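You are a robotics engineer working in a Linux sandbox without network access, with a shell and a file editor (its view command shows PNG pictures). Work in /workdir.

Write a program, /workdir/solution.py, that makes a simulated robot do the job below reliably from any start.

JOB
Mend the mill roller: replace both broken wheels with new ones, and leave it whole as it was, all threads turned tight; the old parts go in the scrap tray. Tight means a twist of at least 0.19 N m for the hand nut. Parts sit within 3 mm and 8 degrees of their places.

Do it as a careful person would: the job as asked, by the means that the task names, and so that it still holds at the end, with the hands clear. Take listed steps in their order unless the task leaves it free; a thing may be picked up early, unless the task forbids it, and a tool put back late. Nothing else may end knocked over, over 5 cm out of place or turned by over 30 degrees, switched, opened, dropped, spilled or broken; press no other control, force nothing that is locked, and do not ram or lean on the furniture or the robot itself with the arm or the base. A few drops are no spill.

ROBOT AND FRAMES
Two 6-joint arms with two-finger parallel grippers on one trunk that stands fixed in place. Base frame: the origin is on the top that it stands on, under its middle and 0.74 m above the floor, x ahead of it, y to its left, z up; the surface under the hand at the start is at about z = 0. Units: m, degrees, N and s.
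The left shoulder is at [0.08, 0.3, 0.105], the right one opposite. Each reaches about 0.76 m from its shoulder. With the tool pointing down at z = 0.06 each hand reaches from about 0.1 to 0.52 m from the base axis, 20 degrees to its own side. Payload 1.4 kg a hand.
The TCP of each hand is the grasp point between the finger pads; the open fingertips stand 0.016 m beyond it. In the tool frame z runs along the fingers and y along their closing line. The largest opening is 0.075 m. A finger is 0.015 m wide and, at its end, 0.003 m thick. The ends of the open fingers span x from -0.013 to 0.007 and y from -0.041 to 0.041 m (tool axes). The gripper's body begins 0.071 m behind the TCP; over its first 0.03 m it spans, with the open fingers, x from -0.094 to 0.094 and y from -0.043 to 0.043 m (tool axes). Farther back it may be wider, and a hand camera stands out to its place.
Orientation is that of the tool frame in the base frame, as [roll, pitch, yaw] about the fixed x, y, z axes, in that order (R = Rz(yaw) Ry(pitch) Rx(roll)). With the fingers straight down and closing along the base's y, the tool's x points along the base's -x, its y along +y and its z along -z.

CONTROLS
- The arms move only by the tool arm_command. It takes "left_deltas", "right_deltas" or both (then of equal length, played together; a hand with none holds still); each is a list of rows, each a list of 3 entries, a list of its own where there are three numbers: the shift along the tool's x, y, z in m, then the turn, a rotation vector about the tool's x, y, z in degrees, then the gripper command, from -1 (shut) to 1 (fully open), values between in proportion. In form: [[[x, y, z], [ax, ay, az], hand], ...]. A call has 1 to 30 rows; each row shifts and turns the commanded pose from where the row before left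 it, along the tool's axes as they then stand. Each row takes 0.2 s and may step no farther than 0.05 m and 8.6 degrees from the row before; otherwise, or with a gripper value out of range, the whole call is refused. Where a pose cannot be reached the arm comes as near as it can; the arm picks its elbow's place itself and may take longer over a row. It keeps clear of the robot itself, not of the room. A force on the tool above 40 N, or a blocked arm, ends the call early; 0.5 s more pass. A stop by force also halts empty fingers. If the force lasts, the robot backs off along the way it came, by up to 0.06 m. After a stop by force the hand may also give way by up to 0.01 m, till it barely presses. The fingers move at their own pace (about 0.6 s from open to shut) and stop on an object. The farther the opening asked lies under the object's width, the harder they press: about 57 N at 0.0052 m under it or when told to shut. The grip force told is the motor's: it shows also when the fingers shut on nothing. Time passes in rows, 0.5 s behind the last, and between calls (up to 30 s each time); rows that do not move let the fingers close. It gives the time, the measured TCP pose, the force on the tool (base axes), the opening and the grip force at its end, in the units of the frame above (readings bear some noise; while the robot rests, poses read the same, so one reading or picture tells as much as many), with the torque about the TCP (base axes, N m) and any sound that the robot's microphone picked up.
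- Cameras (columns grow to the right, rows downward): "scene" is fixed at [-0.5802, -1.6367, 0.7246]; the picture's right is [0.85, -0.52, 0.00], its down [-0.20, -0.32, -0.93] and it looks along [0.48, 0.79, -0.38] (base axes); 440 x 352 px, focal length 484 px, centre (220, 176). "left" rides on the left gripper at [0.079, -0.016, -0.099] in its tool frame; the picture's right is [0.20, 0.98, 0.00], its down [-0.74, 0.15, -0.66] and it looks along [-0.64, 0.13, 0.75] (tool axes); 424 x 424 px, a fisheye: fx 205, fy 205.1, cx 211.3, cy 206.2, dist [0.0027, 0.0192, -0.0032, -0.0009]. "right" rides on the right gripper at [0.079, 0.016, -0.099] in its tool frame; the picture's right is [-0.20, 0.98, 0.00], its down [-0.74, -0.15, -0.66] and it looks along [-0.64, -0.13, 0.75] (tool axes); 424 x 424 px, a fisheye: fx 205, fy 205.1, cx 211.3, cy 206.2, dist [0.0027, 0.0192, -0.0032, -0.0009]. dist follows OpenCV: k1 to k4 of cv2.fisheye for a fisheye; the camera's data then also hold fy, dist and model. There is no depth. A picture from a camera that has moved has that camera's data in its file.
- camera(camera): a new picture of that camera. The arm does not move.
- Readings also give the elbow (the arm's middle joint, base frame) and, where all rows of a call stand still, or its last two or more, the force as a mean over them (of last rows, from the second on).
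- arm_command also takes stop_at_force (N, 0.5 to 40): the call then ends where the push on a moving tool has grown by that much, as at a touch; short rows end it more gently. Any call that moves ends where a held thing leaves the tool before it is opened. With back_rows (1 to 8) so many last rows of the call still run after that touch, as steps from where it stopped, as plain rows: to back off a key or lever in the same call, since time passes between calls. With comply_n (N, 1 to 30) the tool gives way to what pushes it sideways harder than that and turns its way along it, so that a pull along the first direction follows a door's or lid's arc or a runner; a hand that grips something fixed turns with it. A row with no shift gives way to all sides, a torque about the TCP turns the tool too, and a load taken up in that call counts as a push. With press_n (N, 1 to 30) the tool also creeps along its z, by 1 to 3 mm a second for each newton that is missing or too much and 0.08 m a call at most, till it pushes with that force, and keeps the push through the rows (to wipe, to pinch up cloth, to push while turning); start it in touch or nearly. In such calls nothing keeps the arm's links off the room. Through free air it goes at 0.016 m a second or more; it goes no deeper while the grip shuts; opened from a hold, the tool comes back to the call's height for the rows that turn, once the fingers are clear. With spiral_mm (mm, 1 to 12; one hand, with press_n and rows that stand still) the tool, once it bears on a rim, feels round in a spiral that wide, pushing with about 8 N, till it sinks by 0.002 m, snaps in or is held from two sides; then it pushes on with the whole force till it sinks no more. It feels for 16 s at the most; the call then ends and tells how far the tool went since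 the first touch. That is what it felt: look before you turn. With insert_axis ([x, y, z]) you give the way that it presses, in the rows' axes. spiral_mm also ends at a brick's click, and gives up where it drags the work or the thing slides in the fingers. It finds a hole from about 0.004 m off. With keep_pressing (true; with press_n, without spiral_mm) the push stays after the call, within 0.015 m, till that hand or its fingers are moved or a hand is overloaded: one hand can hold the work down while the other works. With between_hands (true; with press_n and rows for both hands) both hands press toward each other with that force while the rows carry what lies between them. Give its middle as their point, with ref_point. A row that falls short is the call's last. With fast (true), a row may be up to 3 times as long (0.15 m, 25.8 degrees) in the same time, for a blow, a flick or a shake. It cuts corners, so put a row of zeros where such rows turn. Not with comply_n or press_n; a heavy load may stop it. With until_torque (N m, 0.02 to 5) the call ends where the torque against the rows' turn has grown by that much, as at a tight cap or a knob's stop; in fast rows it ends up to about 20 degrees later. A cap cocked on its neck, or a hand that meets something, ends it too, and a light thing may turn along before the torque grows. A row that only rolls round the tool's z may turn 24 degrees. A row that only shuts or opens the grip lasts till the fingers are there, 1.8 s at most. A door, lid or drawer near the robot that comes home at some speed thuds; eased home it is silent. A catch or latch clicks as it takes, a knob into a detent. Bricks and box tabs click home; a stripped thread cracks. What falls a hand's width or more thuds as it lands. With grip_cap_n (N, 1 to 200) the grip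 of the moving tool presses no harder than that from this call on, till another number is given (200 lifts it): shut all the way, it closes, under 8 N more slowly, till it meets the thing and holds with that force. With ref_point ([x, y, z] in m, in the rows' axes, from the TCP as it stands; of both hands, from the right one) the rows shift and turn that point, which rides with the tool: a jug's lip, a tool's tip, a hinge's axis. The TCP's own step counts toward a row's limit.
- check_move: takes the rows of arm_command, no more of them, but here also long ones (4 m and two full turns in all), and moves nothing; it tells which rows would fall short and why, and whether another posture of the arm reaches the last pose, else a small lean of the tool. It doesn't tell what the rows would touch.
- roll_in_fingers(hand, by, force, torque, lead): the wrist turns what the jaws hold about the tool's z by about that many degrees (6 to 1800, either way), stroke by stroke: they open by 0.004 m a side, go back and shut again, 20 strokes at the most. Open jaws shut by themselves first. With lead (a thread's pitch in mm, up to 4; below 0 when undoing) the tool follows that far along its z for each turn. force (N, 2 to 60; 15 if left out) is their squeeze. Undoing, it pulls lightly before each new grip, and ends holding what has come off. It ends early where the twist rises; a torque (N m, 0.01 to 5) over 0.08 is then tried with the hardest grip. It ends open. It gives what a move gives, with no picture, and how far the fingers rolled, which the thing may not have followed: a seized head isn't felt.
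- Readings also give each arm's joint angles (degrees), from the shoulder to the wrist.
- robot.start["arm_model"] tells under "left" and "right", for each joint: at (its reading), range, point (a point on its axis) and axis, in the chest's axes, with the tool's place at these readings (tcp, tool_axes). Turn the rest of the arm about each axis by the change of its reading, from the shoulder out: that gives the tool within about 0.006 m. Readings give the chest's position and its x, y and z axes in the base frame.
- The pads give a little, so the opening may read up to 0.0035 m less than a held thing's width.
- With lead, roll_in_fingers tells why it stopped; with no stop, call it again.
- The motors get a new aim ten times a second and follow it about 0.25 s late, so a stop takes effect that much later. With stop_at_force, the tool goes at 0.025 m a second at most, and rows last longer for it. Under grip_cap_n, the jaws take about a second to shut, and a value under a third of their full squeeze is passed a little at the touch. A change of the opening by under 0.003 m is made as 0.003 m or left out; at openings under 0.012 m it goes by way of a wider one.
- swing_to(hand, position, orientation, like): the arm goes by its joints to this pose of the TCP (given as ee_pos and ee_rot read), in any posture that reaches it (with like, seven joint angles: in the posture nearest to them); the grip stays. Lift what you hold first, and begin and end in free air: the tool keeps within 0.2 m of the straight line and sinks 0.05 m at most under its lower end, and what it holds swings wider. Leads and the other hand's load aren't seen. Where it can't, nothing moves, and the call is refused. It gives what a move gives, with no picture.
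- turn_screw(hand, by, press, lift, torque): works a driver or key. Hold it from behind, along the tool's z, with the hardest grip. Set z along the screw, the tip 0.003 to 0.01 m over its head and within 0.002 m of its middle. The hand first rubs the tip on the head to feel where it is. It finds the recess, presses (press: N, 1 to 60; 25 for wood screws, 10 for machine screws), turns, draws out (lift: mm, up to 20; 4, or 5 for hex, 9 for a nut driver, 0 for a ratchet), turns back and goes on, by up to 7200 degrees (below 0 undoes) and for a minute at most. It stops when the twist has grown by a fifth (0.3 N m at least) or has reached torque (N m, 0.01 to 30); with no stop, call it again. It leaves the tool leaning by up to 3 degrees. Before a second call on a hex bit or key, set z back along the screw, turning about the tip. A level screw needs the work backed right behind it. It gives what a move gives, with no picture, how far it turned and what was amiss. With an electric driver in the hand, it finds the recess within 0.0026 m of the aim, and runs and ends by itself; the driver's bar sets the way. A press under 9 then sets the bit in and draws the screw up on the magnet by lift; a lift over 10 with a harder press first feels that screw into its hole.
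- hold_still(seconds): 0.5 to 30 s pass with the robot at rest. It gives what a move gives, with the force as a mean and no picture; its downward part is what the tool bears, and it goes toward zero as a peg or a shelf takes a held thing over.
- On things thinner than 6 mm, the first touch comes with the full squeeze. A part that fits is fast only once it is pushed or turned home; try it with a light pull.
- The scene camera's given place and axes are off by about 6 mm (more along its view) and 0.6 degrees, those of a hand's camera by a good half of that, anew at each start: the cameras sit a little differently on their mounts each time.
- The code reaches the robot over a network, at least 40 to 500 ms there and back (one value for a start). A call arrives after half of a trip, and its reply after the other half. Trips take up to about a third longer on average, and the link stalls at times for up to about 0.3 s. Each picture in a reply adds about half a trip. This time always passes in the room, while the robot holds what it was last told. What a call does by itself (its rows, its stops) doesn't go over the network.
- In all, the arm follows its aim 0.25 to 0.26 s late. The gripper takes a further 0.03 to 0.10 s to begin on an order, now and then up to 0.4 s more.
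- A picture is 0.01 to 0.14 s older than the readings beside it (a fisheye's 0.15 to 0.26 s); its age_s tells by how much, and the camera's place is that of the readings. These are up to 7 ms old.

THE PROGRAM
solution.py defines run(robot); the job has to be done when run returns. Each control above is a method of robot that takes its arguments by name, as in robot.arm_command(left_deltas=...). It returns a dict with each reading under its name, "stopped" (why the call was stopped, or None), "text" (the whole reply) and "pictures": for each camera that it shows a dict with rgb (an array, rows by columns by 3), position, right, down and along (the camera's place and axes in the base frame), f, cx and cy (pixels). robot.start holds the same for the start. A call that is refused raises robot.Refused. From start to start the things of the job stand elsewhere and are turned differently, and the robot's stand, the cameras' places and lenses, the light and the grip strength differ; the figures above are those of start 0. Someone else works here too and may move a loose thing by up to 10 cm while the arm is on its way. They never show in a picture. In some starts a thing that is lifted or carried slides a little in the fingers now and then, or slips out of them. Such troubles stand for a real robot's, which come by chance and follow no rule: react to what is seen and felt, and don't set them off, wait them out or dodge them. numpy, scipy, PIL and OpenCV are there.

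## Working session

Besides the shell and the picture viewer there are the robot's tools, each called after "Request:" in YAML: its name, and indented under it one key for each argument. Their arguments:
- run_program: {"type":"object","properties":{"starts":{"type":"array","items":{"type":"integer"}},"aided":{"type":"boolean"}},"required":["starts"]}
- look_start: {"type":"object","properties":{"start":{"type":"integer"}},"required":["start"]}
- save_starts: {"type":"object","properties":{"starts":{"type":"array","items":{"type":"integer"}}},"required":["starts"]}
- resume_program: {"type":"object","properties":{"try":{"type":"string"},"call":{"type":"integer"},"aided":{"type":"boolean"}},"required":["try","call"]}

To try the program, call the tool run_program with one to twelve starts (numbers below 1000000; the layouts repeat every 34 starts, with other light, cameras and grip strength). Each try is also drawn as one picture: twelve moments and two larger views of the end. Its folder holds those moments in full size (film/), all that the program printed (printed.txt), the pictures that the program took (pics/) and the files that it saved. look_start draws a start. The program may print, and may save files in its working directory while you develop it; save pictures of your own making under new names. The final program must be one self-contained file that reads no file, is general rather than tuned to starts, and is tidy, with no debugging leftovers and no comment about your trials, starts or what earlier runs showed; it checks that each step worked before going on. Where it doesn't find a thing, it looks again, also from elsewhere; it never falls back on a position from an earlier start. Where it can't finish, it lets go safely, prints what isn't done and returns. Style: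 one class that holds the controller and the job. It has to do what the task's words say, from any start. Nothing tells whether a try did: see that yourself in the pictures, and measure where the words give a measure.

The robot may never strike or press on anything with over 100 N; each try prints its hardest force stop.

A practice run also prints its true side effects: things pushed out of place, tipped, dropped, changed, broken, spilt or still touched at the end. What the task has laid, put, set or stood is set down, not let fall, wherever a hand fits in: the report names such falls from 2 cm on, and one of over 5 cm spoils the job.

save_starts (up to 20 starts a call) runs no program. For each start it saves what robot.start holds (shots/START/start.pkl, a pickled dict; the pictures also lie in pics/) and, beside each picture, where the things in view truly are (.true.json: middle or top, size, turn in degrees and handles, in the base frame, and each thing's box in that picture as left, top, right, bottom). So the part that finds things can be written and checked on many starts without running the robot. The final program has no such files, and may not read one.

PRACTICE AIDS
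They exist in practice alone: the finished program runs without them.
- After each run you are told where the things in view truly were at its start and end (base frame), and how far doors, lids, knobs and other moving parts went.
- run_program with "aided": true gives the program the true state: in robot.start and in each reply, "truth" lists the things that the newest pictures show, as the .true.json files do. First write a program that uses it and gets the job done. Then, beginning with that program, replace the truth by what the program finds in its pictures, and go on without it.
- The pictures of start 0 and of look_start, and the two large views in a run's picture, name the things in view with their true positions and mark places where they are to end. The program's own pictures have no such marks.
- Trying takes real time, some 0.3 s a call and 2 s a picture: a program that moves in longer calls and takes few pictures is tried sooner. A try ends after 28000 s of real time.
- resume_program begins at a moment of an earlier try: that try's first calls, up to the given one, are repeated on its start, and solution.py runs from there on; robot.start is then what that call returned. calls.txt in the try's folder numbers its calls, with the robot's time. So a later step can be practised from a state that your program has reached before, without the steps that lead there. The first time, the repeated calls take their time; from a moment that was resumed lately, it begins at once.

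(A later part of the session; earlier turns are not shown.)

Request:
run_program:
  starts: [102007,102010,102014,102017,102025,102032,136002,102001,102005,102021,102028,102012]

```text
start 102007: the program ran to its end; ended at 1643 s after 1129 calls; force stops 0; side effects: none; picture: runs/092_start102007/film.png
truly, at the start (base frame, m): crusher wheel middle [0.174, 0.209, 0.009], turned -49.0 degrees; crusher wheel middle [0.069, -0.078, 0.009], turned 1.0 degrees; drive gear middle [0.125, -0.2, 0.141], turned -90.0 degrees; hand nut middle [0.123, -0.2, 0.163], turned -90.0 degrees; broken wheel middle [0.125, -0.2, 0.088], turned -90.0 degrees; broken wheel middle [0.125, -0.2, 0.115], turned -90.0 degrees; scrap top [0.09, -0.5, 0.004], turned -90.0 degrees; apple mill hopper middle [0.398, 0.24, 0.072], turned -82.0 degrees; leaflet middle [0.334, -0.543, 0.133], turned -76.0 degrees; scrap tray middle [0.09, -0.5, 0.015], turned -90.0 degrees
truly, at the end (base frame, m): crusher wheel middle [0.125, -0.2, 0.115], turned 0.0 degrees; drive gear middle [0.125, -0.2, 0.141], turned -89.0 degrees; hand nut middle [0.124, -0.201, 0.163], turned -42.0 degrees; broken wheel middle [0.093, -0.463, 0.013], turned -162.0 degrees; broken wheel middle [0.088, -0.537, 0.013], turned 161.0 degrees; scrap top [0.09, -0.5, 0.004], turned -90.0 degrees; apple mill hopper middle [0.398, 0.24, 0.072], turned -82.0 degrees
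The roller is mended.

start 102010: the program ran to its end; ended at 969 s after 535 calls; force stops 0; side effects: none; picture: runs/092_start102010/film.png
truly, at the start (base frame, m): crusher wheel middle [0.225, -0.15, 0.034], turned -90.0 degrees; crusher wheel middle [0.225, -0.15, 0.061], turned -90.0 degrees; crusher wheel middle [0.118, -0.034, 0.009], turned 76.0 degrees; crusher wheel middle [0.199, 0.207, 0.009], turned -132.0 degrees; drive gear middle [0.225, -0.15, 0.141], turned -90.0 degrees; hand nut middle [0.223, -0.15, 0.163], turned -90.0 degrees; broken wheel middle [0.225, -0.15, 0.088], turned -90.0 degrees; broken wheel middle [0.225, -0.15, 0.115], turned -90.0 degrees; scrap top [0.19, -0.45, 0.004], turned -90.0 degrees; leaflet middle [0.488, -0.463, 0.133], turned -95.0 degrees; apple mill hopper middle [0.5, 0.29, 0.072], turned -82.0 degrees; scrap tray middle [0.19, -0.45, 0.015], turned -90.0 degrees
truly, at the end (base frame, m): crusher wheel middle [0.225, -0.15, 0.034], turned -90.0 degrees; crusher wheel middle [0.225, -0.15, 0.061], turned -90.0 degrees; crusher wheel middle [0.225, -0.15, 0.115], turned 0.0 degrees; crusher wheel middle [0.225, -0.15, 0.088], turned -180.0 degrees; drive gear middle [0.225, -0.15, 0.141], turned -90.0 degrees; hand nut middle [0.223, -0.15, 0.163], turned -102.0 degrees; broken wheel middle [0.194, -0.415, 0.013], turned 131.0 degrees; broken wheel middle [0.194, -0.482, 0.013], turned 162.0 degrees; scrap top [0.19, -0.45, 0.004], turned -90.0 degrees; scrap tray middle [0.19, -0.45, 0.015], turned -90.0 degrees; apple mill hopper middle [0.5, 0.29, 0.072], turned -82.0 degrees; leaflet middle [0.488, -0.463, 0.133], turned -95.0 degrees
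The roller is mended.

start 102014: the program ran to its end; ended at 1052 s after 563 calls; force stops 0; side effects: none; picture: runs/092_start102014/film.png
truly, at the start (base frame, m): crusher wheel middle [0.194, 0.159, 0.034], turned 45.0 degrees; crusher wheel middle [0.194, 0.159, 0.061], turned 45.0 degrees; crusher wheel middle [0.185, 0.003, 0.009], turned 86.0 degrees; crusher wheel middle [0.101, 0.057, 0.009], turned 89.0 degrees; drive gear middle [0.194, 0.159, 0.141], turned 45.0 degrees; hand nut middle [0.196, 0.158, 0.163], turned 45.0 degrees; broken wheel middle [0.194, 0.159, 0.088], turned 45.0 degrees; broken wheel middle [0.194, 0.159, 0.115], turned 45.0 degrees; scrap top [0.431, 0.346, 0.004], turned 45.0 degrees; scrap tray middle [0.431, 0.346, 0.015], turned 45.0 degrees; leaflet middle [0.29, 0.573, 0.133], turned 33.0 degrees
truly, at the end (base frame, m): crusher wheel middle [0.195, 0.159, 0.034], turned 45.0 degrees; crusher wheel middle [0.195, 0.159, 0.061], turned 45.0 degrees; crusher wheel middle [0.195, 0.159, 0.088], turned 135.0 degrees; crusher wheel middle [0.195, 0.159, 0.115], turned 135.0 degrees; drive gear middle [0.195, 0.159, 0.141], turned 46.0 degrees; hand nut middle [0.196, 0.159, 0.163], turned 98.0 degrees; broken wheel middle [0.408, 0.321, 0.013], turned 109.0 degrees; broken wheel middle [0.457, 0.371, 0.013], turned 116.0 degrees; scrap top [0.431, 0.346, 0.004], turned 45.0 degrees; scrap tray middle [0.431, 0.346, 0.015], turned 45.0 degrees
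The roller is mended.

start 102017: the program ran to its end; ended at 1124 s after 645 calls; force stops 0; side effects: none; picture: runs/092_start102017/film.png
truly, at the start (base frame, m): crusher wheel middle [0.194, 0.159, 0.034], turned 45.0 degrees; crusher wheel middle [0.194, 0.159, 0.061], turned 45.0 degrees; crusher wheel middle [0.169, -0.071, 0.009], turned -46.0 degrees; crusher wheel middle [0.277, 0.035, 0.009], turned 134.0 degrees; drive gear middle [0.194, 0.159, 0.141], turned 45.0 degrees; hand nut middle [0.196, 0.158, 0.163], turned 45.0 degrees; broken wheel middle [0.194, 0.159, 0.088], turned 45.0 degrees; broken wheel middle [0.194, 0.159, 0.115], turned 45.0 degrees; scrap top [0.431, 0.346, 0.004], turned 45.0 degrees; scrap tray middle [0.431, 0.346, 0.015], turned 45.0 degrees; leaflet middle [0.247, 0.558, 0.133], turned 29.0 degrees
truly, at the end (base frame, m): crusher wheel middle [0.195, 0.159, 0.034], turned 45.0 degrees; crusher wheel middle [0.195, 0.159, 0.061], turned 45.0 degrees; crusher wheel middle [0.194, 0.159, 0.115], turned -134.0 degrees; crusher wheel middle [0.194, 0.159, 0.088], turned 135.0 degrees; drive gear middle [0.195, 0.159, 0.141], turned 45.0 degrees; hand nut middle [0.193, 0.16, 0.163], turned -111.0 degrees; broken wheel middle [0.411, 0.322, 0.013], turned 109.0 degrees; broken wheel middle [0.459, 0.372, 0.013], turned 115.0 degrees; scrap top [0.431, 0.346, 0.004], turned 45.0 degrees; scrap tray middle [0.431, 0.346, 0.015], turned 45.0 degrees; leaflet middle [0.247, 0.558, 0.133], turned 29.0 degrees
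Trying again: the new wheel slipped out of the fingers
Trying again: the gear is not seen where it was
Trying again: the hand nut slipped out of the fingers
The roller is mended.

start 102025: the program ran to its end; ended at 981 s after 565 calls; force stops 0; side effects: none; picture: runs/092_start102025/film.png
truly, at the start (base frame, m): crusher wheel middle [0.225, -0.2, 0.034], turned -90.0 degrees; crusher wheel middle [0.225, -0.2, 0.061], turned -90.0 degrees; crusher wheel middle [0.186, -0.027, 0.009], turned -81.0 degrees; spacer middle [0.225, -0.2, 0.101], turned -90.0 degrees; crusher wheel middle [0.266, 0.192, 0.009], turned -172.0 degrees; drive gear middle [0.225, -0.2, 0.141], turned -90.0 degrees; hand nut middle [0.223, -0.2, 0.163], turned -90.0 degrees; broken wheel middle [0.225, -0.2, 0.088], turned -90.0 degrees; broken wheel middle [0.225, -0.2, 0.115], turned -90.0 degrees; scrap top [0.19, -0.5, 0.004], turned -90.0 degrees; apple mill hopper middle [0.5, 0.24, 0.072], turned -82.0 degrees; leaflet middle [0.409, -0.495, 0.133], turned -93.0 degrees; scrap tray middle [0.19, -0.5, 0.015], turned -90.0 degrees
truly, at the end (base frame, m): crusher wheel middle [0.225, -0.2, 0.034], turned -90.0 degrees; crusher wheel middle [0.225, -0.2, 0.061], turned -90.0 degrees; spacer middle [0.225, -0.2, 0.075], turned -90.0 degrees; crusher wheel middle [0.225, -0.2, 0.115], turned -90.0 degrees; spacer middle [0.225, -0.2, 0.101], turned -90.0 degrees; crusher wheel middle [0.225, -0.2, 0.088], turned -180.0 degrees; drive gear middle [0.225, -0.2, 0.141], turned -89.0 degrees; hand nut middle [0.224, -0.199, 0.163], turned -142.0 degrees; broken wheel middle [0.192, -0.463, 0.013], turned 160.0 degrees; broken wheel middle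 [0.191, -0.535, 0.013], turned 150.0 degrees; scrap top [0.19, -0.5, 0.004], turned -90.0 degrees; leaflet middle [0.409, -0.495, 0.133], turned -93.0 degrees; scrap tray middle [0.19, -0.5, 0.015], turned -90.0 degrees; apple mill hopper middle [0.5, 0.24, 0.072], turned -82.0 degrees
The roller is mended.

start 102032: the program ran to its end; ended at 967 s after 560 calls; force stops 0; side effects: none; picture: runs/092_start102032/film.png
truly, at the start (base frame, m): crusher wheel middle [0.225, -0.2, 0.034], turned -90.0 degrees; crusher wheel middle [0.225, -0.2, 0.061], turned -90.0 degrees; crusher wheel middle [0.147, 0.189, 0.009], turned -65.0 degrees; broken wheel middle [0.225, -0.2, 0.088], turned -90.0 degrees; broken wheel middle [0.225, -0.2, 0.115], turned -90.0 degrees; leaflet middle [0.478, -0.354, 0.133], turned -103.0 degrees; apple mill hopper middle [0.5, 0.24, 0.072], turned -82.0 degrees; scrap tray middle [0.19, -0.5, 0.015], turned -90.0 degrees
truly, at the end (base frame, m): crusher wheel middle [0.225, -0.2, 0.034], turned -90.0 degrees; crusher wheel middle [0.225, -0.2, 0.061], turned -90.0 degrees; crusher wheel middle [0.225, -0.2, 0.088], turned 180.0 degrees; crusher wheel middle [0.225, -0.2, 0.115], turned 0.0 degrees; drive gear middle [0.225, -0.2, 0.141], turned -89.0 degrees; hand nut middle [0.224, -0.202, 0.163], turned -30.0 degrees; leaflet middle [0.478, -0.354, 0.133], turned -103.0 degrees; scrap tray middle [0.19, -0.5, 0.015], turned -90.0 degrees; apple mill hopper middle [0.5, 0.24, 0.072], turned -82.0 degrees
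The roller is mended.

start 136002: the program ran to its end; ended at 1073 s after 595 calls; force stops 0; side effects: none; picture: runs/092_start136002/film.png
truly, at the start (base frame, m): crusher wheel middle [0.194, 0.159, 0.034], turned 45.0 degrees; crusher wheel middle [0.194, 0.159, 0.061], turned 45.0 degrees; crusher wheel middle [0.093, 0.054, 0.009], turned -16.0 degrees; crusher wheel middle [0.235, -0.048, 0.009], turned 17.0 degrees; drive gear middle [0.194, 0.159, 0.141], turned 45.0 degrees; hand nut middle [0.196, 0.158, 0.163], turned 45.0 degrees; broken wheel middle [0.194, 0.159, 0.088], turned 45.0 degrees; broken wheel middle [0.194, 0.159, 0.115], turned 45.0 degrees; scrap top [0.431, 0.346, 0.004], turned 45.0 degrees; scrap tray middle [0.431, 0.346, 0.015], turned 45.0 degrees; leaflet middle [0.248, 0.577, 0.133], turned 30.0 degrees
truly, at the end (base frame, m): crusher wheel middle [0.195, 0.159, 0.034], turned 45.0 degrees; crusher wheel middle [0.195, 0.159, 0.061], turned 45.0 degrees; crusher wheel middle [0.195, 0.159, 0.115], turned 45.0 degrees; crusher wheel middle [0.194, 0.159, 0.088], turned 45.0 degrees; drive gear middle [0.194, 0.159, 0.141], turned 45.0 degrees; hand nut middle [0.196, 0.16, 0.163], turned 108.0 degrees; broken wheel middle [0.41, 0.322, 0.013], turned 109.0 degrees; broken wheel middle [0.46, 0.374, 0.013], turned 115.0 degrees; scrap top [0.431, 0.346, 0.004], turned 45.0 degrees; scrap tray middle [0.431, 0.346, 0.015], turned 45.0 degrees
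The roller is mended.

start 102001: the program ran to its end; ended at 1039 s after 572 calls; force stops 0; side effects: none; picture: runs/092_start102001/film.png
truly, at the start (base frame, m): crusher wheel middle [0.225, -0.2, 0.034], turned -90.0 degrees; spacer middle [0.225, -0.2, 0.048], turned -90.0 degrees; crusher wheel middle [0.225, -0.2, 0.061], turned -90.0 degrees; spacer middle [0.225, -0.2, 0.075], turned -90.0 degrees; crusher wheel middle [0.165, -0.046, 0.009], turned 174.0 degrees; spacer middle [0.225, -0.2, 0.101], turned -90.0 degrees; crusher wheel middle [0.301, -0.008, 0.009], turned 81.0 degrees; spacer middle [0.225, -0.2, 0.128], turned -90.0 degrees; drive gear middle [0.225, -0.2, 0.141], turned -90.0 degrees; hand nut middle [0.223, -0.2, 0.163], turned -90.0 degrees; broken wheel middle [0.225, -0.2, 0.088], turned -90.0 degrees; broken wheel middle [0.225, -0.2, 0.115], turned -90.0 degrees; scrap top [0.19, -0.5, 0.004], turned -90.0 degrees; apple mill hopper middle [0.5, 0.24, 0.072], turned -82.0 degrees; leaflet middle [0.406, -0.566, 0.133], turned -86.0 degrees; scrap tray middle [0.19, -0.5, 0.015], turned -90.0 degrees
truly, at the end (base frame, m): crusher wheel middle [0.225, -0.2, 0.034], turned -90.0 degrees; spacer middle [0.225, -0.2, 0.048], turned -90.0 degrees; crusher wheel middle [0.225, -0.2, 0.061], turned -90.0 degrees; spacer middle [0.225, -0.2, 0.075], turned -90.0 degrees; crusher wheel middle [0.225, -0.2, 0.088], turned 179.0 degrees; spacer middle [0.225, -0.2, 0.101], turned -91.0 degrees; crusher wheel middle [0.225, -0.2, 0.115], turned 89.0 degrees; spacer middle [0.225, -0.2, 0.128], turned -91.0 degrees; drive gear middle [0.225, -0.2, 0.141], turned -90.0 degrees; hand nut middle [0.223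, -0.2, 0.163], turned -103.0 degrees; broken wheel middle [0.194, -0.463, 0.013], turned 159.0 degrees; broken wheel middle [0.193, -0.535, 0.013], turned 149.0 degrees; scrap top [0.19, -0.5, 0.004], turned -90.0 degrees; scrap tray middle [0.19, -0.5, 0.015], turned -90.0 degrees; apple mill hopper middle [0.5, 0.24, 0.072], turned -82.0 degrees; leaflet middle [0.406, -0.566, 0.133], turned -86.0 degrees
Trying again: the new wheel is not seen where it was
The roller is mended.

start 102005: the program ran to its end; ended at 990 s after 483 calls; force stops 0; side effects: none; picture: runs/092_start102005/film.png
truly, at the start (base frame, m): crusher wheel middle [0.225, -0.15, 0.034], turned -90.0 degrees; crusher wheel middle [0.225, -0.15, 0.061], turned -90.0 degrees; crusher wheel middle [0.314, -0.021, 0.009], turned 30.0 degrees; crusher wheel middle [0.323, 0.073, 0.009], turned 162.0 degrees; drive gear middle [0.225, -0.15, 0.141], turned -90.0 degrees; hand nut middle [0.223, -0.15, 0.163], turned -90.0 degrees; broken wheel middle [0.225, -0.15, 0.088], turned -90.0 degrees; broken wheel middle [0.225, -0.15, 0.115], turned -90.0 degrees; scrap top [0.19, -0.45, 0.004], turned -90.0 degrees; leaflet middle [0.514, -0.365, 0.133], turned -90.0 degrees; apple mill hopper middle [0.5, 0.29, 0.072], turned -82.0 degrees; scrap tray middle [0.19, -0.45, 0.015], turned -90.0 degrees
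truly, at the end (base frame, m): crusher wheel middle [0.225, -0.15, 0.034], turned -90.0 degrees; crusher wheel middle [0.225, -0.15, 0.061], turned -90.0 degrees; crusher wheel middle [0.225, -0.15, 0.115], turned 90.0 degrees; crusher wheel middle [0.225, -0.15, 0.088], turned 180.0 degrees; drive gear middle [0.225, -0.15, 0.141], turned -89.0 degrees; hand nut middle [0.223, -0.15, 0.163], turned -98.0 degrees; broken wheel middle [0.196, -0.484, 0.013], turned 165.0 degrees; scrap tray middle [0.19, -0.45, 0.015], turned -90.0 degrees; apple mill hopper middle [0.5, 0.29, 0.072], turned -82.0 degrees; leaflet middle [0.514, -0.365, 0.133], turned -90.0 degrees
The roller is mended.

start 102021: the program ran to its end; ended at 1068 s after 604 calls; force stops 0; side effects: none; picture: runs/092_start102021/film.png
truly, at the start (base frame, m): crusher wheel middle [0.225, -0.2, 0.034], turned -90.0 degrees; crusher wheel middle [0.225, -0.2, 0.061], turned -90.0 degrees; crusher wheel middle [0.382, -0.219, 0.009], turned -63.0 degrees; crusher wheel middle [0.239, 0.038, 0.009], turned 154.0 degrees; broken wheel middle [0.225, -0.2, 0.088], turned -90.0 degrees; apple mill hopper middle [0.5, 0.24, 0.072], turned -82.0 degrees; leaflet middle [0.421, -0.571, 0.133], turned -104.0 degrees; scrap tray middle [0.19, -0.5, 0.015], turned -90.0 degrees
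truly, at the end (base frame, m): crusher wheel middle [0.225, -0.2, 0.034], turned -90.0 degrees; crusher wheel middle [0.225, -0.2, 0.061], turned -90.0 degrees; crusher wheel middle [0.225, -0.2, 0.115], turned -90.0 degrees; crusher wheel middle [0.225, -0.2, 0.088], turned 90.0 degrees; drive gear middle [0.225, -0.2, 0.141], turned -89.0 degrees; hand nut middle [0.223, -0.2, 0.163], turned -76.0 degrees; scrap tray middle [0.19, -0.5, 0.015], turned -90.0 degrees; apple mill hopper middle [0.5, 0.24, 0.072], turned -82.0 degrees
The roller is mended.

start 102028: the program ran to its end; ended at 1136 s after 674 calls; force stops 0; side effects: none; picture: runs/092_start102028/film.png
truly, at the start (base frame, m): crusher wheel middle [0.225, -0.2, 0.034], turned -90.0 degrees; crusher wheel middle [0.225, -0.2, 0.061], turned -90.0 degrees; crusher wheel middle [0.176, 0.016, 0.009], turned -91.0 degrees; crusher wheel middle [0.276, 0.044, 0.009], turned 100.0 degrees; drive gear middle [0.225, -0.2, 0.141], turned -90.0 degrees; hand nut middle [0.223, -0.2, 0.163], turned -90.0 degrees; broken wheel middle [0.225, -0.2, 0.088], turned -90.0 degrees; broken wheel middle [0.225, -0.2, 0.115], turned -90.0 degrees; scrap top [0.19, -0.5, 0.004], turned -90.0 degrees; leaflet middle [0.429, -0.362, 0.133], turned -81.0 degrees; apple mill hopper middle [0.5, 0.24, 0.072], turned -82.0 degrees; scrap tray middle [0.19, -0.5, 0.015], turned -90.0 degrees
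truly, at the end (base frame, m): crusher wheel middle [0.225, -0.2, 0.034], turned -90.0 degrees; crusher wheel middle [0.225, -0.2, 0.061], turned -90.0 degrees; crusher wheel middle [0.225, -0.2, 0.088], turned 180.0 degrees; crusher wheel middle [0.225, -0.2, 0.115], turned 90.0 degrees; drive gear middle [0.225, -0.2, 0.141], turned -89.0 degrees; hand nut middle [0.225, -0.202, 0.163], turned -6.0 degrees; leaflet middle [0.429, -0.362, 0.133], turned -81.0 degrees; scrap tray middle [0.19, -0.5, 0.015], turned -90.0 degrees; apple mill hopper middle [0.5, 0.24, 0.072], turned -82.0 degrees
The roller is mended.

start 102012: the program ran to its end; ended at 1208 s after 607 calls; force stops 0; side effects: none; picture: runs/092_start102012/film.png
truly, at the start (base frame, m): crusher wheel middle [0.225, -0.15, 0.034], turned -90.0 degrees; crusher wheel middle [0.225, -0.15, 0.061], turned -90.0 degrees; crusher wheel middle [0.407, 0.015, 0.009], turned 116.0 degrees; crusher wheel middle [0.263, 0.073, 0.009], turned 9.0 degrees; drive gear middle [0.225, -0.15, 0.141], turned -90.0 degrees; hand nut middle [0.223, -0.15, 0.163], turned -90.0 degrees; broken wheel middle [0.225, -0.15, 0.088], turned -90.0 degrees; broken wheel middle [0.225, -0.15, 0.115], turned -90.0 degrees; scrap top [0.19, -0.45, 0.004], turned -90.0 degrees; leaflet middle [0.5, -0.28, 0.133], turned -93.0 degrees; apple mill hopper middle [0.5, 0.29, 0.072], turned -82.0 degrees; scrap tray middle [0.19, -0.45, 0.015], turned -90.0 degrees
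truly, at the end (base frame, m): crusher wheel middle [0.225, -0.15, 0.034], turned -90.0 degrees; crusher wheel middle [0.225, -0.15, 0.061], turned -90.0 degrees; crusher wheel middle [0.225, -0.15, 0.115], turned 180.0 degrees; crusher wheel middle [0.225, -0.15, 0.088], turned 1.0 degrees; drive gear middle [0.225, -0.15, 0.141], turned -89.0 degrees; hand nut middle [0.224, -0.151, 0.163], turned -47.0 degrees; broken wheel middle [0.192, -0.414, 0.013], turned 163.0 degrees; scrap top [0.19, -0.45, 0.004], turned -90.0 degrees; leaflet middle [0.5, -0.28, 0.133], turned -93.0 degrees; scrap tray middle [0.19, -0.45, 0.015], turned -90.0 degrees; apple mill hopper middle [0.5, 0.29, 0.072], turned -82.0 degrees
Trying again: the broken wheel slipped out of the fingers
Trying again: the broken wheel slipped out of the fingers
The roller is mended.
```

```bash
cd /workdir && cat /tmp/tray2.py; python3 /tmp/tray2.py runs/092_start102032 runs/092_start102005 runs/092_start102021 runs/092_start102028 runs/092_start102012 runs/092_start102007; ls runs/092_start102007 runs/092_start102007/film; cat runs/092_start102007/printed.txt
```

```text
import sys,glob,json,numpy as np
from PIL import Image,ImageDraw
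ds=sys.argv[1:]; W=250; n=min(6,len(ds)); im=Image.new('RGB',(W*n,W*((len(ds)+n-1)//n)))
for i,d in enumerate(ds):
    fs=sorted([f for f in glob.glob(d+'/pics/*.png') if 'scene' not in f],key=lambda f:int(f.split('/')[-1].split('_')[0]))
    def red(f):
        a=np.asarray(Image.open(f).convert('RGB')).astype(float)[20:230,120:300]; return (a[...,0]>1.9*a[...,1]+10).mean()
    f=[f for f in fs if red(f)>0.2][-1]
    t=Image.open(f).crop((90,10,330,250)).resize((W,W),Image.LANCZOS); ImageDraw.Draw(t).text((3,3),d[5:]+' '+f.split('/')[-1],fill=(0,255,0)); im.paste(t,(W*(i%n),W*(i//n)))
im.save('/workdir/pics/t.png')
runs/092_start102007:
calls.txt
film
film.png
pics
printed.txt
solution.py

runs/092_start102007/film:
00_0s.png
01_50s.png
02_103s.png
03_165s.png
04_255s.png
05_393s.png
06_599s.png
07_742s.png
08_921s.png
09_1134s.png
10_1395s.png
11_1643s.png
The roller is mended.
```

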